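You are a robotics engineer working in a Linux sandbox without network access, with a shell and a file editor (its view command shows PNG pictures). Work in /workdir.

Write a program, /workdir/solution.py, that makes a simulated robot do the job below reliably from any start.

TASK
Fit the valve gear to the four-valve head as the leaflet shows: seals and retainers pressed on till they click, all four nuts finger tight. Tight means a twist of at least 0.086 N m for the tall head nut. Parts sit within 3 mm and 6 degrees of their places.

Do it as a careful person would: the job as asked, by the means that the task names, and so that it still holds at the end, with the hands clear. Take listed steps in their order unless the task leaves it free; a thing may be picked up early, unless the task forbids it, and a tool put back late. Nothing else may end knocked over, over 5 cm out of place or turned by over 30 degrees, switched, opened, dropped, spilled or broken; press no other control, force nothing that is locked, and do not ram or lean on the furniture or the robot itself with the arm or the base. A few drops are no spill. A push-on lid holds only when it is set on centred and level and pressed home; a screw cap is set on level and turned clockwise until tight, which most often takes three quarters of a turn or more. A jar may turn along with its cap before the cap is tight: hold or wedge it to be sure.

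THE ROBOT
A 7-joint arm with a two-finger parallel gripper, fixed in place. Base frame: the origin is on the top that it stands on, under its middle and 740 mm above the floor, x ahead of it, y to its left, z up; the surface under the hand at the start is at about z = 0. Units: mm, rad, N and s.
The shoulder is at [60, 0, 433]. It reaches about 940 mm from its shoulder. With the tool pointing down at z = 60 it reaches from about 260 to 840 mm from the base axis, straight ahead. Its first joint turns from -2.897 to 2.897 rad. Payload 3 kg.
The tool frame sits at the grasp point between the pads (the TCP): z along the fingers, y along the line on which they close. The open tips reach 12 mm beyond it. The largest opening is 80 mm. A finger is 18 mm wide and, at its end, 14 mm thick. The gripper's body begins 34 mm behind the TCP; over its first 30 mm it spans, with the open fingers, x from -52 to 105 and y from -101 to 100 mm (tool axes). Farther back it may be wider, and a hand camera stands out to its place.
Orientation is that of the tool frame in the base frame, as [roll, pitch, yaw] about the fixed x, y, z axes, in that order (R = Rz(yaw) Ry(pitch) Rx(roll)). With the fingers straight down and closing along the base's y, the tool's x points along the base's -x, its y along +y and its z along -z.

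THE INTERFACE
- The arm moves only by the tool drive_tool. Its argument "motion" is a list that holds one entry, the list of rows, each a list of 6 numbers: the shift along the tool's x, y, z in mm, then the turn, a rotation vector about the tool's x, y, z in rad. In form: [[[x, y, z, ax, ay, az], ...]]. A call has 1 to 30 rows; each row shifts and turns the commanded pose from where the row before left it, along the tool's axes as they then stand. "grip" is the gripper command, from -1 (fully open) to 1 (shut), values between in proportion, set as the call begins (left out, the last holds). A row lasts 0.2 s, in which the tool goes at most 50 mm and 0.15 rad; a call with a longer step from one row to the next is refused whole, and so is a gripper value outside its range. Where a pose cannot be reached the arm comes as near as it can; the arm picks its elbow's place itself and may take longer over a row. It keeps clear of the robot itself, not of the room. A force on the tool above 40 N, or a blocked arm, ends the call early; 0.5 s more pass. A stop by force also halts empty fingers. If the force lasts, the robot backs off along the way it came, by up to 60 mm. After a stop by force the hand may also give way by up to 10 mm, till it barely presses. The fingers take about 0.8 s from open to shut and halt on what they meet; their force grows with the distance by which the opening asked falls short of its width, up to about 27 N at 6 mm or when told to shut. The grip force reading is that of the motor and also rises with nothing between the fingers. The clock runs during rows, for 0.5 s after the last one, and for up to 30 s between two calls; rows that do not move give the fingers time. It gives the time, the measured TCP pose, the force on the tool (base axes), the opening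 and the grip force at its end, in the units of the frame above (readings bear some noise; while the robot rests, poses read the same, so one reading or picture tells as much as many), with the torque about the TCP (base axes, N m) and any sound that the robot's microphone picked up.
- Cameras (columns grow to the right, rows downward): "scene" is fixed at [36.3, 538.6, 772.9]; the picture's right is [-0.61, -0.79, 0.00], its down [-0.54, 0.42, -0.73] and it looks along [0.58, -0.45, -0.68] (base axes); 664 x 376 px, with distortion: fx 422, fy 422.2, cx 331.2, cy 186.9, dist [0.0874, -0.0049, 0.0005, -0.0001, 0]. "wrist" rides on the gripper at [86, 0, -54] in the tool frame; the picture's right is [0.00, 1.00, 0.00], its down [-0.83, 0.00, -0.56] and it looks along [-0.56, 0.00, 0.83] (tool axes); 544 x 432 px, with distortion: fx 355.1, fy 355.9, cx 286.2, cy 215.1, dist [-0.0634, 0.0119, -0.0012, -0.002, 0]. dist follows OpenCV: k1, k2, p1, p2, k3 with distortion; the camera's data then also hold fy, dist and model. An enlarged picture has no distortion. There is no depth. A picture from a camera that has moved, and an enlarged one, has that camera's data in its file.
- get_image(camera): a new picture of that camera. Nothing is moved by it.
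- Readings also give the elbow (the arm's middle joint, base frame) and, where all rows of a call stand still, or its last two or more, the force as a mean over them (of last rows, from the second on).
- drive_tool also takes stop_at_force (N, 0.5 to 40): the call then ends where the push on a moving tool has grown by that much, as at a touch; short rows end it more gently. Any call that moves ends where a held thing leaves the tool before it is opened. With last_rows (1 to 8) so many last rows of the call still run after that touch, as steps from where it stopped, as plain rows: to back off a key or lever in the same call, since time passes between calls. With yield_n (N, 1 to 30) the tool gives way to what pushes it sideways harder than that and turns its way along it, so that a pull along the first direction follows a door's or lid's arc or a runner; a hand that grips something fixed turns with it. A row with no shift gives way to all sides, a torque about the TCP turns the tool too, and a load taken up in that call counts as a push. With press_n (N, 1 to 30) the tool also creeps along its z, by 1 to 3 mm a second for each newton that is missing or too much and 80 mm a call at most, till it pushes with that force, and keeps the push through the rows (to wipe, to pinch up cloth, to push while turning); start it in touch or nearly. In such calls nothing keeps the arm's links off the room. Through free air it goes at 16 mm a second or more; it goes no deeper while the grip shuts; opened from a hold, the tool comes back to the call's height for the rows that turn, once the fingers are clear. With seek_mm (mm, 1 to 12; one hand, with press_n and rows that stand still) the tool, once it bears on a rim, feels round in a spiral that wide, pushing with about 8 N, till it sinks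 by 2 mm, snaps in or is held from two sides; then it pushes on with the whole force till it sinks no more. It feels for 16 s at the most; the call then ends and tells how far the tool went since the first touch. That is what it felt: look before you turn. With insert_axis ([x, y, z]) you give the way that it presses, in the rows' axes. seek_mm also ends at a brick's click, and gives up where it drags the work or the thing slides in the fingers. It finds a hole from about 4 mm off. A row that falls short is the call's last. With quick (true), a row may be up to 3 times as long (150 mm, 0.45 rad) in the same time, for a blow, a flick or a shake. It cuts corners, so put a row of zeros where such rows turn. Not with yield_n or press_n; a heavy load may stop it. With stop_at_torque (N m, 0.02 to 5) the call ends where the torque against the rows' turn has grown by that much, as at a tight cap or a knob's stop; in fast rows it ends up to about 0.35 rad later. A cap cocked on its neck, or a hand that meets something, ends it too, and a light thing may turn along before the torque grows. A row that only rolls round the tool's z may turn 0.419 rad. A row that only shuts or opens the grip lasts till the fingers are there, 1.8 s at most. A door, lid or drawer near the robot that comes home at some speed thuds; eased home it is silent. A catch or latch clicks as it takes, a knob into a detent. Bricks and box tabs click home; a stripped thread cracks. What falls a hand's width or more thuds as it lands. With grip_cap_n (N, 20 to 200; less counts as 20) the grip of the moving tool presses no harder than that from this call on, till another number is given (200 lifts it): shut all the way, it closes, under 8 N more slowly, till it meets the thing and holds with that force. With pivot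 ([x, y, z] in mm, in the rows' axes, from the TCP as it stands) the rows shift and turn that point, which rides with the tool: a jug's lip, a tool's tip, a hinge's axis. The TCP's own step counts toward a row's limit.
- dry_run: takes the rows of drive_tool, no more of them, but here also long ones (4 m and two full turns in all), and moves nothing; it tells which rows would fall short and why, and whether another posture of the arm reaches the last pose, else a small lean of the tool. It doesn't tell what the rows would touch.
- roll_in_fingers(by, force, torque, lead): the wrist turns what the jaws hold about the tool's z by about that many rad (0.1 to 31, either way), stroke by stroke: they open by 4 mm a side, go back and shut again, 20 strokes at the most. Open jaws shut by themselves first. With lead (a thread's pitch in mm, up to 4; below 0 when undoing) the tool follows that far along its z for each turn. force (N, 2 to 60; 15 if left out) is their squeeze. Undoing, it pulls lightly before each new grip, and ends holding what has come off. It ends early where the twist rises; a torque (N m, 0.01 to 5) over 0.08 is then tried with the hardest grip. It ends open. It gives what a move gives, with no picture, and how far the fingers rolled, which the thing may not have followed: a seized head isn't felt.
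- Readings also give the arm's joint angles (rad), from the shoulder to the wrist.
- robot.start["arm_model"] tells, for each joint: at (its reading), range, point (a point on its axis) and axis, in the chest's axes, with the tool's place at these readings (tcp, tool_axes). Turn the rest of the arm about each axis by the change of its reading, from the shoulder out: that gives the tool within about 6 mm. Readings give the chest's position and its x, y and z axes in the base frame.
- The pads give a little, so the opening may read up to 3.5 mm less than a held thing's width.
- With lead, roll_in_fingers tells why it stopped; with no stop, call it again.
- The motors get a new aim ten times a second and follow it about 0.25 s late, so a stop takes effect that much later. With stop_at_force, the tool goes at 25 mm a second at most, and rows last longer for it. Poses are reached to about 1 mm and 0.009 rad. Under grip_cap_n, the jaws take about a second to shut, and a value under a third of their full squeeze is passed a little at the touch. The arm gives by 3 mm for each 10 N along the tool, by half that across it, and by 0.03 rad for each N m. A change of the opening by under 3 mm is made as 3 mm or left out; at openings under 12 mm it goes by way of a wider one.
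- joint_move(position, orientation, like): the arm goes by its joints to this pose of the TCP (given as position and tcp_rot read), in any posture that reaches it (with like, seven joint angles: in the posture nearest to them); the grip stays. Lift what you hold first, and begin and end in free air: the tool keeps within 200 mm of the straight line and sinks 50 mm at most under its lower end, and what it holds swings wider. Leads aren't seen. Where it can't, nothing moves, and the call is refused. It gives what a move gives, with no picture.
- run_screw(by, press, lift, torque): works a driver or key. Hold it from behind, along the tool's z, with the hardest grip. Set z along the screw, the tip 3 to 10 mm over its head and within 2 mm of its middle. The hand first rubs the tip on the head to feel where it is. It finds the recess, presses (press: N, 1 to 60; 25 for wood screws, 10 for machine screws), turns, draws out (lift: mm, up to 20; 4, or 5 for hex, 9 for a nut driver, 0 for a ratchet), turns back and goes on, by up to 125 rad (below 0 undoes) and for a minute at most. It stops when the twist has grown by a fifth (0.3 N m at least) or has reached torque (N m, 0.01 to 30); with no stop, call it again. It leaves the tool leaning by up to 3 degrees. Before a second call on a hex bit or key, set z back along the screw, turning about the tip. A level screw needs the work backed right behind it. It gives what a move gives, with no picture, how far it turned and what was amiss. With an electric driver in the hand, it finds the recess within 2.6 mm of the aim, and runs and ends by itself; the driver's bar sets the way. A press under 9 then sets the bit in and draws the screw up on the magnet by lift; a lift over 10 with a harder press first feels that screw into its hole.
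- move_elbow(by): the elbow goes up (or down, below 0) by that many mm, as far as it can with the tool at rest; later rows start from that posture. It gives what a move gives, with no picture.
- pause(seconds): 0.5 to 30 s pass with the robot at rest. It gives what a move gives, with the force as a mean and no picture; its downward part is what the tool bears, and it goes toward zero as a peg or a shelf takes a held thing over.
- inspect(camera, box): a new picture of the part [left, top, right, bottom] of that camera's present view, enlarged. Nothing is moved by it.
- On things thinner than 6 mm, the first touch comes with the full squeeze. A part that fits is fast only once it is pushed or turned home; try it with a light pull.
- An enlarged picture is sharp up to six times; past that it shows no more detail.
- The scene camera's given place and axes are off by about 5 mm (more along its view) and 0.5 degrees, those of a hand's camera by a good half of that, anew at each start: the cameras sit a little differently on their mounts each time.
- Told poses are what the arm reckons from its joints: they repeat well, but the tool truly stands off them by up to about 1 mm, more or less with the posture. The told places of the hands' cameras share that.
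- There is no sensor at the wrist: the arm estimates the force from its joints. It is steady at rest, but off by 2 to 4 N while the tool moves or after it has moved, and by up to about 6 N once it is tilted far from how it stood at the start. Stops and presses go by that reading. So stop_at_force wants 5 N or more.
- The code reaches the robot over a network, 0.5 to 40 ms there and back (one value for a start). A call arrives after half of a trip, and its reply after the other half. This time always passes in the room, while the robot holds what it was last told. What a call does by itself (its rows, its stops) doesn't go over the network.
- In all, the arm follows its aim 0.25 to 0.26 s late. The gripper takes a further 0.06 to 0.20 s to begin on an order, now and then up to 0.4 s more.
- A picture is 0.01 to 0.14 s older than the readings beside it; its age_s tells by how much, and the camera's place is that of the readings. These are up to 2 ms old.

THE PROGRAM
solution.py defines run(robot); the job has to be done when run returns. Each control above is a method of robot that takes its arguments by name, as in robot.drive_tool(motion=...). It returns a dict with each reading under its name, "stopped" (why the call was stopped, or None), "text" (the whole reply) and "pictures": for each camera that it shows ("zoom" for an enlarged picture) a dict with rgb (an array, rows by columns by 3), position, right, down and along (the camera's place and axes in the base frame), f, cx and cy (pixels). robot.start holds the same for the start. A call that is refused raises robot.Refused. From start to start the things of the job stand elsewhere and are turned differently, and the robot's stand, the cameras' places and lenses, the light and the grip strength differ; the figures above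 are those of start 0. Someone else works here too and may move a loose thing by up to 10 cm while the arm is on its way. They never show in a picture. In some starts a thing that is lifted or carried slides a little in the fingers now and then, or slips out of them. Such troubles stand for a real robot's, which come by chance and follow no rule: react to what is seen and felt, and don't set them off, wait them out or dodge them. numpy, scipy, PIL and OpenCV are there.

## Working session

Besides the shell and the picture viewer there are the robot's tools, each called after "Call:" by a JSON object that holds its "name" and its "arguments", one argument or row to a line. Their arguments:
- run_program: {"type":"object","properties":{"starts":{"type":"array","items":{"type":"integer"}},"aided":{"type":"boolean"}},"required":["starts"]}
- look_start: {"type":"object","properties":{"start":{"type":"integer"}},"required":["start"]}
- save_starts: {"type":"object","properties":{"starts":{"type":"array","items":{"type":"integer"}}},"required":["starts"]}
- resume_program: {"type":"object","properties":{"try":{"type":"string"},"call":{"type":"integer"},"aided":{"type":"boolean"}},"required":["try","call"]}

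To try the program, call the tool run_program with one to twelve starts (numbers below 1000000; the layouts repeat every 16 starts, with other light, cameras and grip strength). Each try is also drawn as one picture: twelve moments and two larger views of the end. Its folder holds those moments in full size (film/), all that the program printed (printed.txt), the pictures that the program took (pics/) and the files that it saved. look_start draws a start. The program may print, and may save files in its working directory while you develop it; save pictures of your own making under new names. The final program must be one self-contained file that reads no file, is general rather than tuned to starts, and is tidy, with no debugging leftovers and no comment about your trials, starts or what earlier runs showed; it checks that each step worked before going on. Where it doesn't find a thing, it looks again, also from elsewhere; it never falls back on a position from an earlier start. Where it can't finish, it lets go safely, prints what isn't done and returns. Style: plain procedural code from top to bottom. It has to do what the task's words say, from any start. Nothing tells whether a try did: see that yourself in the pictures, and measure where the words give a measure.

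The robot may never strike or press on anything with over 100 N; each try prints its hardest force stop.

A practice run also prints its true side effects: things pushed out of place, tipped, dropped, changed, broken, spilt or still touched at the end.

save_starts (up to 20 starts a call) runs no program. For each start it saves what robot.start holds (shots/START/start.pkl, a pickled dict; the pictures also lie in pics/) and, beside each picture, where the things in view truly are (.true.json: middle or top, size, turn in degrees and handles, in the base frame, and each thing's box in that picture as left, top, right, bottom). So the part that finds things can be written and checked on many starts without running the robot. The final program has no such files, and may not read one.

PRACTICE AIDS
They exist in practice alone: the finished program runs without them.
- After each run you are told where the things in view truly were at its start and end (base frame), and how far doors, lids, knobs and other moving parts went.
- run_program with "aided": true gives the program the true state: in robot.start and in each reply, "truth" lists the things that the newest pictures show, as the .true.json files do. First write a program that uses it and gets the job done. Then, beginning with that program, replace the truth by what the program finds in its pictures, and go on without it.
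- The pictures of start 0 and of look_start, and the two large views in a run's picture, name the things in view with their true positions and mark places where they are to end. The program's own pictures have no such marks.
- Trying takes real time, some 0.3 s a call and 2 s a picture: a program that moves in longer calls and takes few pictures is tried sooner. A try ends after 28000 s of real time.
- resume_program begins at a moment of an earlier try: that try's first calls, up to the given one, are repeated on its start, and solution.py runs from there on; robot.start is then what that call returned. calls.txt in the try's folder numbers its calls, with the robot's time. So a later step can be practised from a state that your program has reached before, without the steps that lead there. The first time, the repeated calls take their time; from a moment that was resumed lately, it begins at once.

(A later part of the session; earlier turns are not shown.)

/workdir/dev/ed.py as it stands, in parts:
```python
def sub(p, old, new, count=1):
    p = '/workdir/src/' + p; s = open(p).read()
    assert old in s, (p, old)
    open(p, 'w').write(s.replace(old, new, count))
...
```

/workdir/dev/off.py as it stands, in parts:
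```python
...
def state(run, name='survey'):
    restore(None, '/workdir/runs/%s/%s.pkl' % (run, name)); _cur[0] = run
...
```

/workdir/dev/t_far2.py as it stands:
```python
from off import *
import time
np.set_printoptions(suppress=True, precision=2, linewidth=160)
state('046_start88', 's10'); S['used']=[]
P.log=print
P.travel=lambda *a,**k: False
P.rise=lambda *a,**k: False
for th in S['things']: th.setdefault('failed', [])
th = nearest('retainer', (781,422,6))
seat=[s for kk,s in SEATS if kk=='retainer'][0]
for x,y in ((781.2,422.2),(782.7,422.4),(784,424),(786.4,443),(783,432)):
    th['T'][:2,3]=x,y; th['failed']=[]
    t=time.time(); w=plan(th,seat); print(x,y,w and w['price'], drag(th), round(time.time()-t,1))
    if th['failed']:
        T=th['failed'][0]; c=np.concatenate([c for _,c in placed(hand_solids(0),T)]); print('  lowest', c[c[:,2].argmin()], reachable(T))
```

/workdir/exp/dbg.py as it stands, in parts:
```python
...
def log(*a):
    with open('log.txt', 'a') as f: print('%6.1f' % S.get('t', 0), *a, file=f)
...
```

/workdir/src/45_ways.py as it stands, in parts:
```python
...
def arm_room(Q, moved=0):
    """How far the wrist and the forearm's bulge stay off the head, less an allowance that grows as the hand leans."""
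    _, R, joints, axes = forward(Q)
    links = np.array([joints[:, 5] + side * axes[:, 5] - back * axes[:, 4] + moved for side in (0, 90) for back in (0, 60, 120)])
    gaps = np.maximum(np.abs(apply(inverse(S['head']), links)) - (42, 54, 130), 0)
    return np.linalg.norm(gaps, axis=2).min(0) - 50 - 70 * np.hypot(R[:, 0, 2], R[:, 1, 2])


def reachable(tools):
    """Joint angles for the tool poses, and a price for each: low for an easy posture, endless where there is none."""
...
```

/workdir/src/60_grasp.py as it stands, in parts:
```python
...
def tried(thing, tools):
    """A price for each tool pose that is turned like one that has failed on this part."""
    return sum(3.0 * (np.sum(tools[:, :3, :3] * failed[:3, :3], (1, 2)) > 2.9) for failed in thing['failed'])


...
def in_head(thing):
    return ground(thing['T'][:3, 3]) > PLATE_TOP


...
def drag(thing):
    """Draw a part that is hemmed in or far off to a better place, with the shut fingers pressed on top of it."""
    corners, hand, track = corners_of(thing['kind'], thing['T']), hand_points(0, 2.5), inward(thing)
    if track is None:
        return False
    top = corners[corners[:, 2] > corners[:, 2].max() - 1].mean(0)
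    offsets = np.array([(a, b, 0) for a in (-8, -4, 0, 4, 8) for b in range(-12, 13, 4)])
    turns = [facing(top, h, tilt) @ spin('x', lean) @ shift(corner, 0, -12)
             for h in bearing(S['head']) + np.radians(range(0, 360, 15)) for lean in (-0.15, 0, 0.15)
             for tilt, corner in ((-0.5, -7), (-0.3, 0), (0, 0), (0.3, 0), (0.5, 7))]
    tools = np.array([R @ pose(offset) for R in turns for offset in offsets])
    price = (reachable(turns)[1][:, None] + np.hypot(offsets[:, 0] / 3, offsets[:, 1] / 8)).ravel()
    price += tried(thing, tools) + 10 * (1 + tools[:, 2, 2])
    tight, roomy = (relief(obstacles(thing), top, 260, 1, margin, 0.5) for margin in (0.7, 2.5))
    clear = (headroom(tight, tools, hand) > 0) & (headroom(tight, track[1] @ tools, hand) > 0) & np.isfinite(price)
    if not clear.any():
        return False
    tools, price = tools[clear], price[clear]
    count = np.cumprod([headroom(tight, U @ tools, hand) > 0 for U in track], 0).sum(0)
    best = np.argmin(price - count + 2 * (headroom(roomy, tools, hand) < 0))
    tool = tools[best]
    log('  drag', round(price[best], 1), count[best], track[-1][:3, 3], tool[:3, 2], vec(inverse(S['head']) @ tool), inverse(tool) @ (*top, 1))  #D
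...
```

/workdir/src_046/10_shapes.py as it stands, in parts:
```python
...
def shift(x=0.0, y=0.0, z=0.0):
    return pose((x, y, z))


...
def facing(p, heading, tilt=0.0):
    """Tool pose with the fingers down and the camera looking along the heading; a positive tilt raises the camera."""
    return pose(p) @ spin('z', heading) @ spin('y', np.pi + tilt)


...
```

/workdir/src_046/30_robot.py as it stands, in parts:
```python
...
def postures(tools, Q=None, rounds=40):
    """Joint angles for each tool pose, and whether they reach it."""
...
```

```bash
cd /workdir; grep -h -A4 "  drag " runs/04[0-6]_*/log.txt | grep -E "on top|dragged|examine" | cut -c1-130 | tail -48; sed -n '/^def drag/,/^def free_place/p' src/60_grasp.py | tail -22
```

```text
1718.3     dragged [ -0.15 -16.54  72.45] 3.9
1747.8     on top [-0.09 -0.51  0.45] 1.4
1750.2     dragged [  0.57 -20.81  72.65] 5.1
1773.0     on top [ 0.87 -0.41  0.35] 1.4
1775.2     dragged [ -0.09 -21.    72.45] 3.5
1805.0     on top [ 0.08 -0.37  0.75] 2.7
1807.3     dragged [  0.19 -20.82  72.65] 4.0
1834.5     on top [ 0.24 -0.22  0.45] 2.3
1837.2     dragged [ -0.42 -21.38  72.35] 2.5
1859.1     on top [ 0.31 -1.23  0.95] 1.1
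1862.9     dragged [-0.34 -0.88 72.95] 5.2
1868.2   examine retainer 84 0.87 [ 473.98 -148.68   72.65] [ 8.71  8.81 -0.  ] 0
1889.2     on top [0.02 0.28 0.45] 1.3
1893.0     dragged [ 0.44  0.32 72.55] 5.0
1900.7   examine retainer 91 0.9 [ 471.92 -151.01   72.65] [7.73 7.2  0.  ] 0
1937.4     on top [ 0.11 -0.23  0.35] 1.2
1940.9     dragged [-0.2  -4.27 72.45] 6.4
1946.2   examine retainer 68 0.78 [ 470.52 -152.92   72.65] [ 4.33  4.26 -0.  ] 0
1972.1     on top [0.37 0.31 0.45] 1.2
1976.0     dragged [ 0.51 -2.58 72.45] 4.3
2017.9     on top [ 0.44 -0.02  0.45] 1.6
2020.9     dragged [ 0.64 -9.36 72.45] 3.6
2045.6     on top [0.07 0.09 0.35] 1.6
2049.4     dragged [-0.06 -1.16 72.35] 6.5
2054.8   examine retainer 84 0.87 [ 469.07 -155.67   72.65] [5.06 3.83 0.  ] 0
2098.4     on top [0.28 0.09 0.75] 1.6
2101.9     dragged [ 0.3   0.32 72.35] 3.9
2128.5     on top [0.65 0.34 0.35] 2.1
2131.3     dragged [  0.07 -10.21  72.55] 5.1
2181.7     on top [ 0.44 -0.48  0.55] 2.9
2184.7     dragged [ 0.51 -1.02 72.25] 6.3
2335.1     on top [ 0.11 -0.11  1.91] 1.4
2336.9     dragged [  3.46 -10.97  73.91] 6.7
2342.6   examine retainer 114 0.88 [ 464.45 -151.45   72.65] [-0.87  0.45 -0.  ] 180
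2378.9     on top [-0.4   0.22  0.98] 2.3
2443.4     on top [ 0.68 -0.16  0.98] 2.4
2476.3     on top [0.3  0.07 1.19] 2.1
2478.8     dragged [ 1.56 -8.48 73.48] 1.6
 795.7     on top [0.24 0.37 0.65] 2.3
 797.8     dragged [  2.86 -17.16  72.35] 3.3
 827.5     on top [-0.05 -0.43  0.55] 1.0
 829.7     dragged [  2.65 -17.38  72.65] 1.4
 860.9     on top [ 0.43 -0.04  0.45] 2.2
 863.8     dragged [  0.03 -13.62  72.45] 5.4
 916.4     on top [0.59 0.22 0.45] 0.8
 919.8     dragged [ 0.04 -8.25 72.45] 3.6
 956.8     on top [ 0.33 -0.06  0.55] 2.0
 960.3     dragged [ 0.89 -5.71 72.75] 2.4
    clear = (headroom(tight, tools, hand) > 0) & (headroom(tight, track[1] @ tools, hand) > 0) & np.isfinite(price)
    if not clear.any():
        return False
    tools, price = tools[clear], price[clear]
    count = np.cumprod([headroom(tight, U @ tools, hand) > 0 for U in track], 0).sum(0)
    best = np.argmin(price - count + 2 * (headroom(roomy, tools, hand) < 0))
    tool = tools[best]
    log('  drag', round(price[best], 1), count[best], track[-1][:3, 3], tool[:3, 2], vec(inverse(S['head']) @ tool), inverse(tool) @ (*top, 1))  #D
    thing['failed'].append(tool)
    if travel(shift(z=15) @ tool, 1) and settle(shift(z=6) @ tool, step=3, stop_at_force=8):
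        drive(shift(z=-3) @ tool, step=1, stop_at_force=6)
        start = shift(z=S['tool'][2, 3] - tool[2, 3] - 1.5) @ tool
        log('    on top', (S['tool'] - tool)[:3, 3], round(S['force'], 1))  #D
        drive(start)
        drive(*[U @ start for U in track[:count[best]]], step=3, stop_at_force=12)
        log('    dragged', apply(inverse(S['head']), S['tool'][:3, 3] - tool[:3, 3] + thing['T'][:3, 3]), round(S['force'], 1))  #D
        thing['T'] = pose((S['tool'] - tool)[:3, 3] * (0.7, 0.7, 0)) @ thing['T']
    rise(S['aim'][2, 3] + 35, 5)
    return True


def free_place(held):
```

```bash
cd /workdir/dev; python3 - <<'E'
from ed import *
sub('60_grasp.py', '''    tool = tools[best]
    log('  drag',''', '''    tool, (press, limit) = tools[best], (1.5, 12) if in_head(thing) else (5, 20)  # the outstretched arm gives more
    log('  drag',''')
sub('60_grasp.py', "tool[2, 3] - 1.5) @ tool", "tool[2, 3] - press) @ tool")
sub('60_grasp.py', "track[:count[best]]], step=3, stop_at_force=12)", "track[:count[best]]], step=3, stop_at_force=limit)")
E
cd ..; ./mk.sh far
```

```text
2074 solution.py
```

Call:
{"name": "run_program", "arguments": {
  "starts": [8,72,88,104]
}}

```text
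start 8: the program ran to its end; ended at 87 s after 60 calls; force stops 0; side effects: none; picture: runs/049_start8/film.png
truly, at the start (base frame, mm): valve spring middle [556.0, 438.0, 11.0], turned -2.0 degrees; valve spring middle [647.0, 245.0, 29.0], turned 139.0 degrees; valve spring middle [612.0, 116.0, 17.0], turned -91.0 degrees; valve spring middle [612.0, 314.0, 29.0], turned 0.0 degrees; camshaft middle [340.0, 230.0, 35.0], turned 180.0 degrees; hollow dowel middle [381.0, 381.0, 20.0], turned 69.0 degrees; hollow dowel middle [544.0, 368.0, 20.0], turned -164.0 degrees; rocker carrier middle [225.0, 210.0, 32.0], turned -180.0 degrees; stem seal middle [428.0, 405.0, 18.0], turned -155.0 degrees; spring retainer middle [353.0, 418.0, 11.0], turned 4.0 degrees; stem seal middle [736.0, 265.0, 18.0], turned -36.0 degrees; spring retainer middle [781.0, 424.0, 6.0], turned -40.0 degrees; stem seal middle [815.0, 199.0, 18.0], turned -69.0 degrees; spring retainer middle [815.0, 329.0, 18.0], turned -95.0 degrees; stem seal middle [702.0, 391.0, 18.0], turned -153.0 degrees; spring retainer middle [686.0, 303.0, 18.0], turned 29.0 degrees
truly, at the end (base frame, mm): valve spring middle [556.0, 438.0, 11.0], turned -2.0 degrees; valve spring middle [647.0, 245.0, 29.0], turned 139.0 degrees; valve spring middle [612.0, 116.0, 17.0], turned -91.0 degrees; valve spring middle [612.0, 314.0, 29.0], turned 0.0 degrees; camshaft middle [340.0, 230.0, 35.0], turned 180.0 degrees; rocker carrier middle [225.0, 210.0, 32.0], turned -180.0 degrees; stem seal middle [736.0, 265.0, 18.0], turned -36.0 degrees; spring retainer middle [778.0, 429.0, 6.0], turned -53.0 degrees; stem seal middle [815.0, 199.0, 18.0], turned -69.0 degrees; spring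 retainer middle [815.0, 329.0, 18.0], turned -95.0 degrees; stem seal middle [702.0, 391.0, 18.0], turned -153.0 degrees; spring retainer middle [686.0, 303.0, 18.0], turned 29.0 degrees; tall head nut middle [498.0, 157.0, 19.0], turned 128.0 degrees; four-valve head middle [490.0, 260.0, 67.0], turned 180.0 degrees; valve gear parts board middle [490.0, 270.0, 13.0], turned 180.0 degrees
drag True
lost

start 72: the program ran to its end; ended at 90 s after 59 calls; force stops 0; side effects: none; picture: runs/049_start72/film.png
truly, at the start (base frame, mm): valve spring middle [556.0, 438.0, 11.0], turned -2.0 degrees; valve spring middle [647.0, 245.0, 29.0], turned 139.0 degrees; valve spring middle [612.0, 116.0, 17.0], turned -91.0 degrees; valve spring middle [612.0, 314.0, 29.0], turned 0.0 degrees; camshaft middle [340.0, 230.0, 35.0], turned 180.0 degrees; hollow dowel middle [381.0, 381.0, 20.0], turned 69.0 degrees; hollow dowel middle [544.0, 368.0, 20.0], turned -164.0 degrees; rocker carrier middle [225.0, 210.0, 32.0], turned -180.0 degrees; stem seal middle [428.0, 405.0, 18.0], turned -155.0 degrees; spring retainer middle [353.0, 418.0, 11.0], turned 4.0 degrees; stem seal middle [736.0, 265.0, 18.0], turned -36.0 degrees; spring retainer middle [781.0, 424.0, 6.0], turned -40.0 degrees; stem seal middle [815.0, 199.0, 18.0], turned -69.0 degrees; spring retainer middle [815.0, 329.0, 18.0], turned -95.0 degrees; stem seal middle [702.0, 391.0, 18.0], turned -153.0 degrees; spring retainer middle [686.0, 303.0, 18.0], turned 29.0 degrees
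truly, at the end (base frame, mm): valve spring middle [556.0, 438.0, 11.0], turned -2.0 degrees; valve spring middle [647.0, 245.0, 29.0], turned 139.0 degrees; valve spring middle [612.0, 116.0, 17.0], turned -91.0 degrees; valve spring middle [612.0, 314.0, 29.0], turned 0.0 degrees; camshaft middle [340.0, 230.0, 35.0], turned 180.0 degrees; hollow dowel middle [381.0, 381.0, 20.0], turned 69.0 degrees; hollow dowel middle [544.0, 368.0, 20.0], turned -164.0 degrees; rocker carrier middle [225.0, 210.0, 32.0], turned -180.0 degrees; spring retainer middle [353.0, 418.0, 11.0], turned 4.0 degrees; stem seal middle [736.0, 265.0, 18.0], turned -36.0 degrees; spring retainer middle [779.0, 426.0, 6.0], turned -43.0 degrees; stem seal middle [815.0, 199.0, 18.0], turned -69.0 degrees; spring retainer middle [815.0, 329.0, 18.0], turned -95.0 degrees; stem seal middle [702.0, 391.0, 18.0], turned -153.0 degrees; spring retainer middle [686.0, 303.0, 18.0], turned 29.0 degrees; tall head nut middle [382.0, 155.0, 19.0], turned -55.0 degrees
drag True
lost

start 88: the program ran to its end; ended at 101 s after 64 calls; force stops 0; side effects: none; picture: runs/049_start88/film.png
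truly, at the start (base frame, mm): valve spring middle [556.0, 438.0, 11.0], turned -2.0 degrees; valve spring middle [647.0, 245.0, 29.0], turned 139.0 degrees; valve spring middle [612.0, 116.0, 17.0], turned -91.0 degrees; valve spring middle [612.0, 314.0, 29.0], turned 0.0 degrees; camshaft middle [340.0, 230.0, 35.0], turned 180.0 degrees; hollow dowel middle [381.0, 381.0, 20.0], turned 69.0 degrees; hollow dowel middle [544.0, 368.0, 20.0], turned -164.0 degrees; rocker carrier middle [225.0, 210.0, 32.0], turned -180.0 degrees; stem seal middle [428.0, 405.0, 18.0], turned -155.0 degrees; spring retainer middle [353.0, 418.0, 11.0], turned 4.0 degrees; stem seal middle [736.0, 265.0, 18.0], turned -36.0 degrees; spring retainer middle [781.0, 424.0, 6.0], turned -40.0 degrees; stem seal middle [815.0, 199.0, 18.0], turned -69.0 degrees; spring retainer middle [815.0, 329.0, 18.0], turned -95.0 degrees; stem seal middle [702.0, 391.0, 18.0], turned -153.0 degrees; spring retainer middle [686.0, 303.0, 18.0], turned 29.0 degrees
truly, at the end (base frame, mm): valve spring middle [556.0, 438.0, 11.0], turned -2.0 degrees; valve spring middle [647.0, 245.0, 29.0], turned 139.0 degrees; valve spring middle [612.0, 116.0, 17.0], turned -91.0 degrees; hollow dowel middle [381.0, 381.0, 20.0], turned 69.0 degrees; stem seal middle [428.0, 405.0, 18.0], turned -155.0 degrees; spring retainer middle [353.0, 418.0, 11.0], turned 4.0 degrees; stem seal middle [736.0, 265.0, 18.0], turned -36.0 degrees; spring retainer middle [784.0, 426.0, 6.0], turned -55.0 degrees; stem seal middle [815.0, 199.0, 18.0], turned -69.0 degrees; spring retainer middle [815.0, 329.0, 18.0], turned -95.0 degrees; stem seal middle [702.0, 391.0, 18.0], turned -153.0 degrees; spring retainer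 middle [686.0, 303.0, 18.0], turned 29.0 degrees; tall head nut middle [498.0, 157.0, 19.0], turned 128.0 degrees; tall head nut middle [151.0, 389.0, 19.0], turned -138.0 degrees; four-valve head middle [490.0, 260.0, 67.0], turned 180.0 degrees; valve gear parts board middle [490.0, 270.0, 13.0], turned 180.0 degrees
drag True
lost

start 104: the program ran to its end; ended at 89 s after 61 calls; force stops 0; side effects: none; picture: runs/049_start104/film.png
truly, at the start (base frame, mm): valve spring middle [556.0, 438.0, 11.0], turned -2.0 degrees; valve spring middle [647.0, 245.0, 29.0], turned 139.0 degrees; valve spring middle [612.0, 116.0, 17.0], turned -91.0 degrees; valve spring middle [612.0, 314.0, 29.0], turned 0.0 degrees; camshaft middle [340.0, 230.0, 35.0], turned 180.0 degrees; hollow dowel middle [381.0, 381.0, 20.0], turned 69.0 degrees; hollow dowel middle [544.0, 368.0, 20.0], turned -164.0 degrees; rocker carrier middle [225.0, 210.0, 32.0], turned -180.0 degrees; stem seal middle [428.0, 405.0, 18.0], turned -155.0 degrees; spring retainer middle [353.0, 418.0, 11.0], turned 4.0 degrees; stem seal middle [736.0, 265.0, 18.0], turned -36.0 degrees; spring retainer middle [781.0, 424.0, 6.0], turned -40.0 degrees; stem seal middle [815.0, 199.0, 18.0], turned -69.0 degrees; spring retainer middle [815.0, 329.0, 18.0], turned -95.0 degrees; stem seal middle [702.0, 391.0, 18.0], turned -153.0 degrees; spring retainer middle [686.0, 303.0, 18.0], turned 29.0 degrees
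truly, at the end (base frame, mm): valve spring middle [556.0, 438.0, 11.0], turned -2.0 degrees; valve spring middle [612.0, 116.0, 17.0], turned -91.0 degrees; camshaft middle [340.0, 230.0, 35.0], turned 180.0 degrees; rocker carrier middle [225.0, 210.0, 32.0], turned -180.0 degrees; spring retainer middle [353.0, 418.0, 11.0], turned 4.0 degrees; stem seal middle [736.0, 265.0, 18.0], turned -36.0 degrees; spring retainer middle [781.0, 428.0, 6.0], turned -57.0 degrees; stem seal middle [815.0, 199.0, 18.0], turned -69.0 degrees; spring retainer middle [815.0, 329.0, 18.0], turned -95.0 degrees; stem seal middle [702.0, 391.0, 18.0], turned -153.0 degrees; tall head nut middle [382.0, 155.0, 19.0], turned -55.0 degrees; tall head nut middle [498.0, 157.0, 19.0], turned 128.0 degrees; tall head nut middle [151.0, 389.0, 19.0], turned -138.0 degrees; four-valve head middle [490.0, 260.0, 67.0], turned 180.0 degrees; valve gear parts board middle [490.0, 270.0, 13.0], turned 180.0 degrees
drag True
lost
```

```bash
cd /workdir; for s in 8 72 88 104; do echo == $s; sed -n '/FAR/,$p' runs/049_start$s/log.txt | cut -c1-150 | grep -v examine; done; ls runs/048_start72 runs/048_start72/film
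```

```text
== 8
  44.0 FAR [780.74 424.08   6.  ] 938.543106908124
  48.2   BLOCKED
  48.2   drag 3.4 9 [-59.09  10.42   0.  ] [ 0.27  0.42 -0.87] [-288.78 -165.08   25.33  132.31   97.54  -40.78] [ 7.  0. 12.  1.]
  67.2     ! p [779.9 424.4  27.7] F [-0.4  1.4  0.6] gap 0.0 STOP stopped in row 8: the force on the tool changed by as much as was asked; the comman
  69.4     on top [ 0.68 -0.61  1.93] 1.6
  75.7     dragged [-232.16 -174.15    3.02] 1.4
== 72
  40.4 FAR [779.99 423.21   6.  ] 938.0823898704908
  49.0   BLOCKED
  49.0   drag 3.3 9 [-59.09  10.42   0.  ] [ 0.27  0.42 -0.87] [-289.17 -165.43   25.07  132.28   97.5   -40.8 ] [ 7.  0. 12.  1.]
  67.8     ! p [778.6 425.4  27.6] F [-0.5  0.8  0.9] gap 0.0 STOP stopped in row 6: the force on the tool changed by as much as was asked; the comman
  69.6     on top [0.14 0.49 1.83] 1.3
  75.9     dragged [-232.81 -174.15    2.77] 1.5
== 88
  57.8 FAR [782.79 422.7    6.  ] 939.7417744480597
  65.0   BLOCKED
  65.0   drag 3.4 9 [-59.09  10.42   0.  ] [ 0.27  0.42 -0.87] [-288.09 -165.59   24.11  132.34   97.56  -40.7 ] [ 7.  0. 12.  1.]
  82.2     ! p [779.8 423.4  27.4] F [-1.6 -0.4  4. ] gap 0.0 STOP stopped in row 6: the force on the tool changed by as much as was asked; the comman
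  84.0     on top [-0.04 -0.    1.63] 4.3
  90.3     dragged [-231.92 -174.      1.42] 1.8
== 104
  35.6 FAR [782.59 424.99   6.  ] 940.707757466914
  44.1   BLOCKED
  44.1   drag 3.7 9 [-59.09  10.42   0.  ] [ 0.27  0.42 -0.87] [-288.88 -164.2    24.66  132.3    97.51  -40.7 ] [ 7.  0. 12.  1.]
  68.7     ! p [780.5 424.8  27.9] F [-0.4 -1.3  1.4] gap 0.0 STOP stopped in row 8: the force on the tool changed by as much as was asked; the comman
  70.8     on top [ 0.39 -0.49  2.13] 2.0
  77.0     dragged [-232.05 -172.43    2.81] 1.5
runs/048_start72:
calls.txt
d0102_017_end.jpg
d0102_017_end.pkl
film
film.png
log.txt
pics
printed.txt
solution.py

runs/048_start72/film:
00_0s.png
01_6s.png
02_18s.png
03_26s.png
04_42s.png
05_50s.png
06_67s.png
07_73s.png
08_84s.png
09_90s.png
10_103s.png
11_103s.png
```

```bash
cd /workdir/dev; python3 - <<'E'
from ed import *
sub('60_grasp.py', "    price += tried(thing, tools) + 10 * (1 + tools[:, 2, 2])\n", "    price += tried(thing, tools) + 10 * (1 + tools[:, 2, 2]) + 100 * tools[:, 2, 1] ** 2\n")
E
cd ..; ./mk.sh far
```

```text
2074 solution.py
```

Call:
{"name": "run_program", "arguments": {
  "starts": [8,72,88,104]
}}

```text
start 8: the program ran to its end; ended at 96 s after 61 calls; force stops 0; side effects: none; picture: runs/050_start8/film.png
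truly, at the start (base frame, mm): valve spring middle [556.0, 438.0, 11.0], turned -2.0 degrees; valve spring middle [647.0, 245.0, 29.0], turned 139.0 degrees; valve spring middle [612.0, 116.0, 17.0], turned -91.0 degrees; valve spring middle [612.0, 314.0, 29.0], turned 0.0 degrees; camshaft middle [340.0, 230.0, 35.0], turned 180.0 degrees; hollow dowel middle [381.0, 381.0, 20.0], turned 69.0 degrees; hollow dowel middle [544.0, 368.0, 20.0], turned -164.0 degrees; rocker carrier middle [225.0, 210.0, 32.0], turned -180.0 degrees; stem seal middle [428.0, 405.0, 18.0], turned -155.0 degrees; spring retainer middle [353.0, 418.0, 11.0], turned 4.0 degrees; stem seal middle [736.0, 265.0, 18.0], turned -36.0 degrees; spring retainer middle [781.0, 424.0, 6.0], turned -40.0 degrees; stem seal middle [815.0, 199.0, 18.0], turned -69.0 degrees; spring retainer middle [815.0, 329.0, 18.0], turned -95.0 degrees; stem seal middle [702.0, 391.0, 18.0], turned -153.0 degrees; spring retainer middle [686.0, 303.0, 18.0], turned 29.0 degrees
truly, at the end (base frame, mm): valve spring middle [556.0, 438.0, 11.0], turned -2.0 degrees; valve spring middle [647.0, 245.0, 29.0], turned 139.0 degrees; valve spring middle [612.0, 116.0, 17.0], turned -91.0 degrees; valve spring middle [612.0, 314.0, 29.0], turned 0.0 degrees; camshaft middle [340.0, 230.0, 35.0], turned 180.0 degrees; hollow dowel middle [381.0, 381.0, 20.0], turned 69.0 degrees; hollow dowel middle [544.0, 368.0, 20.0], turned -164.0 degrees; rocker carrier middle [225.0, 210.0, 32.0], turned -180.0 degrees; stem seal middle [428.0, 405.0, 18.0], turned -155.0 degrees; spring retainer middle [353.0, 418.0, 11.0], turned 4.0 degrees; stem seal middle [736.0, 265.0, 18.0], turned -36.0 degrees; spring retainer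 middle [655.0, 174.0, 18.0], turned -8.0 degrees; stem seal middle [815.0, 199.0, 18.0], turned -69.0 degrees; spring retainer middle [815.0, 329.0, 18.0], turned -95.0 degrees; stem seal middle [702.0, 391.0, 18.0], turned -153.0 degrees; spring retainer middle [686.0, 303.0, 18.0], turned 29.0 degrees
drag True
taken [655.31 174.76  18.  ]

start 72: the program ran to its end; ended at 96 s after 62 calls; force stops 0; side effects: none; picture: runs/050_start72/film.png
truly, at the start (base frame, mm): valve spring middle [556.0, 438.0, 11.0], turned -2.0 degrees; valve spring middle [647.0, 245.0, 29.0], turned 139.0 degrees; valve spring middle [612.0, 116.0, 17.0], turned -91.0 degrees; valve spring middle [612.0, 314.0, 29.0], turned 0.0 degrees; camshaft middle [340.0, 230.0, 35.0], turned 180.0 degrees; hollow dowel middle [381.0, 381.0, 20.0], turned 69.0 degrees; hollow dowel middle [544.0, 368.0, 20.0], turned -164.0 degrees; rocker carrier middle [225.0, 210.0, 32.0], turned -180.0 degrees; stem seal middle [428.0, 405.0, 18.0], turned -155.0 degrees; spring retainer middle [353.0, 418.0, 11.0], turned 4.0 degrees; stem seal middle [736.0, 265.0, 18.0], turned -36.0 degrees; spring retainer middle [781.0, 424.0, 6.0], turned -40.0 degrees; stem seal middle [815.0, 199.0, 18.0], turned -69.0 degrees; spring retainer middle [815.0, 329.0, 18.0], turned -95.0 degrees; stem seal middle [702.0, 391.0, 18.0], turned -153.0 degrees; spring retainer middle [686.0, 303.0, 18.0], turned 29.0 degrees
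truly, at the end (base frame, mm): valve spring middle [556.0, 438.0, 11.0], turned -2.0 degrees; valve spring middle [647.0, 245.0, 29.0], turned 139.0 degrees; valve spring middle [612.0, 116.0, 17.0], turned -91.0 degrees; valve spring middle [612.0, 314.0, 29.0], turned 0.0 degrees; camshaft middle [340.0, 230.0, 35.0], turned 180.0 degrees; rocker carrier middle [225.0, 210.0, 32.0], turned -180.0 degrees; spring retainer middle [353.0, 418.0, 11.0], turned 4.0 degrees; stem seal middle [736.0, 265.0, 18.0], turned -36.0 degrees; spring retainer middle [778.0, 436.0, 6.0], turned -11.0 degrees; stem seal middle [815.0, 199.0, 18.0], turned -69.0 degrees; spring retainer middle [815.0, 329.0, 18.0], turned -95.0 degrees; stem seal middle [702.0, 391.0, 18.0], turned -153.0 degrees; spring retainer middle [686.0, 303.0, 18.0], turned 29.0 degrees; tall head nut middle [382.0, 155.0, 19.0], turned -55.0 degrees; tall head nut middle [498.0, 157.0, 19.0], turned 128.0 degrees; four-valve head middle [490.0, 260.0, 67.0], turned 180.0 degrees
drag True
lost

start 88: the program ran to its end; ended at 91 s after 63 calls; force stops 0; side effects: none; picture: runs/050_start88/film.png
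truly, at the start (base frame, mm): valve spring middle [556.0, 438.0, 11.0], turned -2.0 degrees; valve spring middle [647.0, 245.0, 29.0], turned 139.0 degrees; valve spring middle [612.0, 116.0, 17.0], turned -91.0 degrees; valve spring middle [612.0, 314.0, 29.0], turned 0.0 degrees; camshaft middle [340.0, 230.0, 35.0], turned 180.0 degrees; hollow dowel middle [381.0, 381.0, 20.0], turned 69.0 degrees; hollow dowel middle [544.0, 368.0, 20.0], turned -164.0 degrees; rocker carrier middle [225.0, 210.0, 32.0], turned -180.0 degrees; stem seal middle [428.0, 405.0, 18.0], turned -155.0 degrees; spring retainer middle [353.0, 418.0, 11.0], turned 4.0 degrees; stem seal middle [736.0, 265.0, 18.0], turned -36.0 degrees; spring retainer middle [781.0, 424.0, 6.0], turned -40.0 degrees; stem seal middle [815.0, 199.0, 18.0], turned -69.0 degrees; spring retainer middle [815.0, 329.0, 18.0], turned -95.0 degrees; stem seal middle [702.0, 391.0, 18.0], turned -153.0 degrees; spring retainer middle [686.0, 303.0, 18.0], turned 29.0 degrees
truly, at the end (base frame, mm): valve spring middle [556.0, 438.0, 11.0], turned -2.0 degrees; valve spring middle [647.0, 245.0, 29.0], turned 139.0 degrees; valve spring middle [612.0, 116.0, 17.0], turned -91.0 degrees; hollow dowel middle [381.0, 381.0, 20.0], turned 69.0 degrees; stem seal middle [428.0, 405.0, 18.0], turned -155.0 degrees; spring retainer middle [353.0, 418.0, 11.0], turned 4.0 degrees; stem seal middle [736.0, 265.0, 18.0], turned -36.0 degrees; spring retainer middle [775.0, 433.0, 6.0], turned -29.0 degrees; stem seal middle [815.0, 199.0, 18.0], turned -69.0 degrees; spring retainer middle [815.0, 329.0, 18.0], turned -95.0 degrees; stem seal middle [702.0, 391.0, 18.0], turned -153.0 degrees; spring retainer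 middle [686.0, 303.0, 18.0], turned 29.0 degrees; tall head nut middle [498.0, 157.0, 19.0], turned 128.0 degrees; tall head nut middle [151.0, 389.0, 19.0], turned -138.0 degrees; four-valve head middle [490.0, 260.0, 67.0], turned 180.0 degrees; valve gear parts board middle [490.0, 270.0, 13.0], turned 180.0 degrees
drag True
lost

start 104: the program ran to its end; ended at 116 s after 76 calls; force stops 1, the hardest at 40 N; side effects: none; picture: runs/050_start104/film.png
truly, at the start (base frame, mm): valve spring middle [556.0, 438.0, 11.0], turned -2.0 degrees; valve spring middle [647.0, 245.0, 29.0], turned 139.0 degrees; valve spring middle [612.0, 116.0, 17.0], turned -91.0 degrees; valve spring middle [612.0, 314.0, 29.0], turned 0.0 degrees; camshaft middle [340.0, 230.0, 35.0], turned 180.0 degrees; hollow dowel middle [381.0, 381.0, 20.0], turned 69.0 degrees; hollow dowel middle [544.0, 368.0, 20.0], turned -164.0 degrees; rocker carrier middle [225.0, 210.0, 32.0], turned -180.0 degrees; stem seal middle [428.0, 405.0, 18.0], turned -155.0 degrees; spring retainer middle [353.0, 418.0, 11.0], turned 4.0 degrees; stem seal middle [736.0, 265.0, 18.0], turned -36.0 degrees; spring retainer middle [781.0, 424.0, 6.0], turned -40.0 degrees; stem seal middle [815.0, 199.0, 18.0], turned -69.0 degrees; spring retainer middle [815.0, 329.0, 18.0], turned -95.0 degrees; stem seal middle [702.0, 391.0, 18.0], turned -153.0 degrees; spring retainer middle [686.0, 303.0, 18.0], turned 29.0 degrees
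truly, at the end (base frame, mm): valve spring middle [556.0, 438.0, 11.0], turned -2.0 degrees; valve spring middle [647.0, 245.0, 29.0], turned 139.0 degrees; valve spring middle [612.0, 116.0, 17.0], turned -91.0 degrees; valve spring middle [612.0, 314.0, 29.0], turned 0.0 degrees; camshaft middle [340.0, 230.0, 35.0], turned 180.0 degrees; hollow dowel middle [381.0, 381.0, 20.0], turned 69.0 degrees; hollow dowel middle [544.0, 368.0, 20.0], turned -164.0 degrees; rocker carrier middle [225.0, 210.0, 32.0], turned -180.0 degrees; stem seal middle [428.0, 405.0, 18.0], turned -155.0 degrees; spring retainer middle [353.0, 418.0, 11.0], turned 4.0 degrees; stem seal middle [736.0, 265.0, 18.0], turned -36.0 degrees; spring retainer middle [656.0, 175.0, 18.0], turned -22.0 degrees; stem seal middle [815.0, 199.0, 18.0], turned -69.0 degrees; spring retainer middle [815.0, 329.0, 18.0], turned -95.0 degrees; stem seal middle [702.0, 391.0, 18.0], turned -153.0 degrees; spring retainer middle [686.0, 303.0, 18.0], turned 29.0 degrees
drag True
taken [656.69 176.77  18.  ]
```

```bash
cd /workdir; for s in 8 72 88 104; do echo == $s; sed -n '/FAR/,$p' runs/050_start$s/log.txt | cut -c1-190 ; done
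```

```text
== 8
   9.5 FAR [780.89 424.19   6.  ] 938.7096295386156
  29.9   examine retainer 94 0.93 [780.82 424.11   6.  ] [-0.07 -0.08  0.  ] 0
  29.9   BLOCKED
  29.9   drag 3.4 9 [-59.09  10.42   0.  ] [ 0.34  0.34 -0.88] [-290.5  -164.59   25.55  152.08   62.98  -38.78] [ 7.  0. 12.  1.]
  43.9     ! p [782.1 424.9  27. ] F [ 0.2  1.  -0.1] gap 0.0 STOP stopped in row 9: the force on the tool changed by as much as was asked; the commanded pose now lies on the row's line, as 
  46.1     on top [1.   0.51 1.11] 1.0
  52.4     dragged [-234.1  -173.29    6.81] 6.3
  60.0   examine retainer 82 0.89 [722.64 432.37   6.  ] [-18.91   1.95   0.  ] 0
  60.0   plan 4.9 width 22.0 tool z [ 0.1   0.33 -0.94] G [ 3.57 -0.    7.83] set -20
  65.2   hover 0.91 [-0.42  0.32  0.  ] 0
  79.2   miss [ 0.07 -0.11 -0.16 -0.05  0.   -0.08] arm [35.] [36.]
  80.1   gap 19.8 of 22.0
  81.4 TAKEN False
  81.4   place [-165.01   85.     17.73    0.04   -0.03 -119.96]
  86.4     ! p [656.1 175.3  26.6] F [-1.6 -0.8  2.1] gap 19.8 STOP stopped in row 14: the force on the tool changed by as much as was asked; the commanded pose now lies on the row's line, a
  90.0   set arm [61.] [70.]
  95.8   examine retainer 79 0.85 [655.31 174.76  18.  ] [-0.92 -0.02  0.1 ] 0
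== 72
  46.5 FAR [779.99 423.09   6.  ] 938.0230317469026
  55.0   examine retainer 81 0.85 [780.34 423.57   6.  ] [ 0.35  0.48 -0.  ] 0
  55.0   BLOCKED
  55.0   drag 3.3 9 [-59.09  10.42   0.  ] [ 0.34  0.34 -0.88] [-291.24 -164.37   25.15  152.05   62.96  -38.8 ] [ 7.  0. 12.  1.]
  73.5     ! p [781.4 424.   27.1] F [-0.8  0.4  2.5] gap 0.0 STOP stopped in row 9: the force on the tool changed by as much as was asked; the commanded pose now lies on the row's line, as 
  75.9     on top [0.79 0.15 1.21] 2.7
  82.2     dragged [-232.24 -173.37    1.42] 1.4
  91.0   examine retainer -9 0.38 [758.65 414.88  11.  ] [ 19.41 -15.17   5.  ] 90
  96.0   examine retainer -2 0.45 [711.8  466.54  17.  ] [-27.44  36.49  11.  ] 91
== 88
  50.0 FAR [782.37 422.58   6.  ] 939.3664161710515
  57.2   examine retainer 86 0.89 [781.43 422.48   6.  ] [-0.94 -0.1   0.  ] 0
  57.2   BLOCKED
  57.2   drag 3.5 9 [-59.09  10.42   0.  ] [ 0.34  0.34 -0.88] [-289.85 -164.93   24.33  152.12   63.01  -38.73] [ 7.  0. 12.  1.]
  72.1     ! p [782.1 423.3  26.7] F [-2.4 -0.7  2.8] gap 0.0 STOP stopped in row 9: the force on the tool changed by as much as was asked; the commanded pose now lies on the row's line, as 
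  74.3     on top [0.39 0.55 0.81] 3.8
  80.6     dragged [-230.81 -173.79   -0.09] 2.7
  87.1   examine retainer -3 0.34 [775.25 431.07   6.  ] [34.91  2.05 -0.  ] 180
  91.3   examine retainer 5 0.43 [702.8  471.74  11.  ] [-37.53  42.72   5.  ] 90
== 104
  36.3 FAR [782.49 424.85   6.  ] 940.5746625326927
  44.5   examine retainer 82 0.86 [781.72 424.6    6.  ] [-0.77 -0.25  0.  ] 0
  44.5   BLOCKED
  44.5   drag 3.8 9 [-59.09  10.42   0.  ] [ 0.34  0.34 -0.88] [-290.64 -163.73   24.87  152.09   62.97  -38.7 ] [ 7.  0. 12.  1.]
  65.1     ! p [782.9 424.9  27.4] F [-1.8 -1.   1. ] gap 0.0 STOP stopped in row 8: the force on the tool changed by as much as was asked; the commanded pose now lies on the row's line, as 
  67.3     on top [0.9  0.03 1.51] 2.3
  73.5     dragged [-234.73 -171.99    6.38] 7.4
  81.2   examine retainer 81 0.9 [722.56 433.51   6.  ] [-20.24   2.94  -0.  ] 0
  81.2   plan 4.92 width 22.0 tool z [ 0.1   0.33 -0.94] G [ 3.57 -0.    7.83] set -20
  87.2   hover 0.92 [-0.5  -0.31 -0.  ] 0
  99.8   miss [ 0.28  0.06 -0.34  0.1   0.    0.19] arm [33.] [34.]
 100.7   gap 19.4 of 22.0
 102.1 TAKEN False
 102.1   place [-165.03   85.     17.16    0.11   -0.05 -135.01]
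 106.8     ! p [656.9 176.1  26.7] F [-0.9  0.1  0.3] gap 19.4 STOP stopped in row 14: the force on the tool passed its limit at 40 N (the readings are from after the stop); the commanded po
 110.2   set arm [50.] [57.]
 115.6   examine retainer 77 0.84 [656.69 176.77  18.  ] [-0.23  0.95  0.1 ] 0
```

```bash
cd /workdir/dev; python3 - <<'E'
from ed import *
sub('60_grasp.py', "((-0.5, -7), (-0.3, 0), (0, 0), (0.3, 0), (0.5, 7))", "((-0.5, -12), (-0.3, 0), (0, 0), (0.3, 0), (0.5, 12))")
E
cd ..; ./mk.sh far; cd dev; python3 t_far2.py | cut -c1-200
```

```text
2074 solution.py
  drag 3.7 9 [-59.09  10.42   0.  ] [ 0.34  0.34 -0.88] [-293.26 -167.78   27.63  152.09   63.    -38.83] [12.  0. 12.  1.]
781.2 422.2 None True 5.4
  lowest [785.06 426.03  14.97] (array([[ 0.49,  1.59,  0.08,  0.65,  0.17,  0.43, -0.44]]), array([2.48]))
  drag 4.5 9 [-59.09  10.42   0.  ] [ 0.42  0.24 -0.88] [-295.51 -166.99   27.63   39.34 -146.84   10.05] [-12.   0.  12.   1.]
782.7 422.4 None True 5.1
  lowest [787.42 425.1   14.97] (array([[ 0.53,  1.59, -0.  ,  0.66, -0.01,  0.39, -3.12]]), array([3.27]))
  drag 6.7 9 [-60.   0.   0.] [ 0.37  0.33 -0.87] [-293.54 -171.3    27.51  146.68   80.98  -43.34] [12.  0. 12.  1.]
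784 424 None True 5.2
  lowest [775.04 436.71  13.1 ] (array([[ 0.5 ,  1.6 ,  0.07,  0.65,  0.14,  0.39, -0.64]]), array([3.66]))
786.4 443 None False 4.8
783 432 None False 4.5
```

```bash
cd /workdir/dev; cat > t_far3.py <<'E'
from off import *
np.set_printoptions(suppress=True, precision=2, linewidth=160)
state('046_start88', 's10')
for x,y in ((781.2,423.5),(784,424),(783,432),(778,436),(786,443)):
  for tilt in (0.5,0.55,0.6,0.7):
    out=[]
    for h in (15,30,45,60):
        T=facing((x,y,12), np.radians(h+180), tilt)@shift(11.5,0,-12)
        (Q,),(ok,)=postures(T); out.append('%s q4 %.2f spare %3.0f pr %4.1f'%('y' if ok else 'n',Q[3],arm_room(Q[None])[0],min(reachable(T)[1][0],99)))
    print(x,y,tilt,' | '.join(out))
E
python3 t_far3.py
```

```text
781.2 423.5 0.5 y q4 0.64 spare  12 pr  3.7 | y q4 0.69 spare  13 pr  3.1 | y q4 0.65 spare  18 pr  3.6 | n q4 0.61 spare  65 pr 99.0
781.2 423.5 0.55 y q4 0.73 spare  -2 pr  5.3 | y q4 0.77 spare   2 pr  4.4 | y q4 0.74 spare   9 pr  4.5 | n q4 0.66 spare  60 pr 99.0
781.2 423.5 0.6 y q4 0.79 spare -17 pr 99.0 | y q4 0.82 spare -10 pr 99.0 | y q4 0.80 spare  -2 pr  6.0 | n q4 0.72 spare  51 pr 99.0
781.2 423.5 0.7 y q4 0.85 spare -46 pr 99.0 | y q4 0.87 spare -34 pr 99.0 | y q4 0.86 spare -23 pr 99.0 | n q4 0.82 spare  43 pr 99.0
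784 424 0.5 n q4 0.53 spare  15 pr 99.0 | y q4 0.61 spare  12 pr 99.0 | n q4 0.54 spare  19 pr 99.0 | n q4 0.68 spare  52 pr 99.0
784 424 0.55 y q4 0.67 spare  -2 pr  5.7 | y q4 0.72 spare   2 pr  4.7 | y q4 0.68 spare   9 pr  5.0 | n q4 0.63 spare  68 pr 99.0
784 424 0.6 y q4 0.74 spare -16 pr 99.0 | y q4 0.78 spare -10 pr  6.2 | y q4 0.75 spare  -1 pr  6.2 | n q4 0.70 spare  58 pr 99.0
784 424 0.7 y q4 0.82 spare -45 pr 99.0 | y q4 0.84 spare -33 pr 99.0 | y q4 0.82 spare -22 pr 99.0 | n q4 0.80 spare  50 pr 99.0
783 432 0.5 n q4 0.42 spare  45 pr 99.0 | n q4 0.51 spare  22 pr 99.0 | n q4 0.54 spare  17 pr 99.0 | n q4 0.60 spare  67 pr 99.0
783 432 0.55 y q4 0.56 spare   3 pr 99.0 | y q4 0.64 spare  -0 pr  5.8 | y q4 0.59 spare   6 pr 99.0 | n q4 0.66 spare  59 pr 99.0
783 432 0.6 y q4 0.67 spare -12 pr 99.0 | y q4 0.72 spare -11 pr 99.0 | y q4 0.69 spare  -3 pr  7.1 | n q4 0.66 spare  64 pr 99.0
783 432 0.7 y q4 0.77 spare -40 pr 99.0 | y q4 0.79 spare -35 pr 99.0 | y q4 0.78 spare -24 pr 99.0 | n q4 0.77 spare  53 pr 99.0
778 436 0.5 n q4 0.51 spare  21 pr 99.0 | y q4 0.57 spare   9 pr 99.0 | n q4 0.52 spare  21 pr 99.0 | n q4 0.73 spare  37 pr 99.0
778 436 0.55 y q4 0.64 spare   3 pr  5.2 | y q4 0.69 spare  -1 pr  5.4 | y q4 0.66 spare   5 pr  5.9 | n q4 0.61 spare  66 pr 99.0
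778 436 0.6 y q4 0.72 spare -10 pr 99.0 | y q4 0.76 spare -13 pr 99.0 | y q4 0.74 spare  -5 pr  7.0 | n q4 0.68 spare  56 pr 99.0
778 436 0.7 y q4 0.80 spare -39 pr 99.0 | y q4 0.82 spare -36 pr 99.0 | y q4 0.81 spare -27 pr 99.0 | n q4 0.79 spare  45 pr 99.0
786 443 0.5 n q4 0.43 spare  47 pr 99.0 | n q4 0.54 spare  11 pr 99.0 | n q4 0.42 spare  52 pr 99.0 | n q4 0.78 spare  31 pr 99.0
786 443 0.55 n q4 0.18 spare 100 pr 99.0 | n q4 0.18 spare 111 pr 99.0 | n q4 0.63 spare   6 pr 99.0 | n q4 0.77 spare  36 pr 99.0
786 443 0.6 n q4 0.45 spare  27 pr 99.0 | n q4 0.48 spare  22 pr 99.0 | n q4 0.44 spare  37 pr 99.0 | n q4 0.77 spare  41 pr 99.0
786 443 0.7 n q4 0.58 spare -25 pr 99.0 | n q4 0.62 spare -26 pr 99.0 | n q4 0.62 spare  -8 pr 99.0 | n q4 0.70 spare  67 pr 99.0
```

```bash
cd /workdir/dev; python3 - <<'E'
from ed import *
sub('60_grasp.py', "((-0.5, -12), (-0.3, 0), (0, 0), (0.3, 0), (0.5, 12))", "((-0.55, -12), (-0.3, 0), (0, 0), (0.3, 0), (0.55, 12))")
E
cd ..; ./mk.sh far
```

```text
2074 solution.py
```

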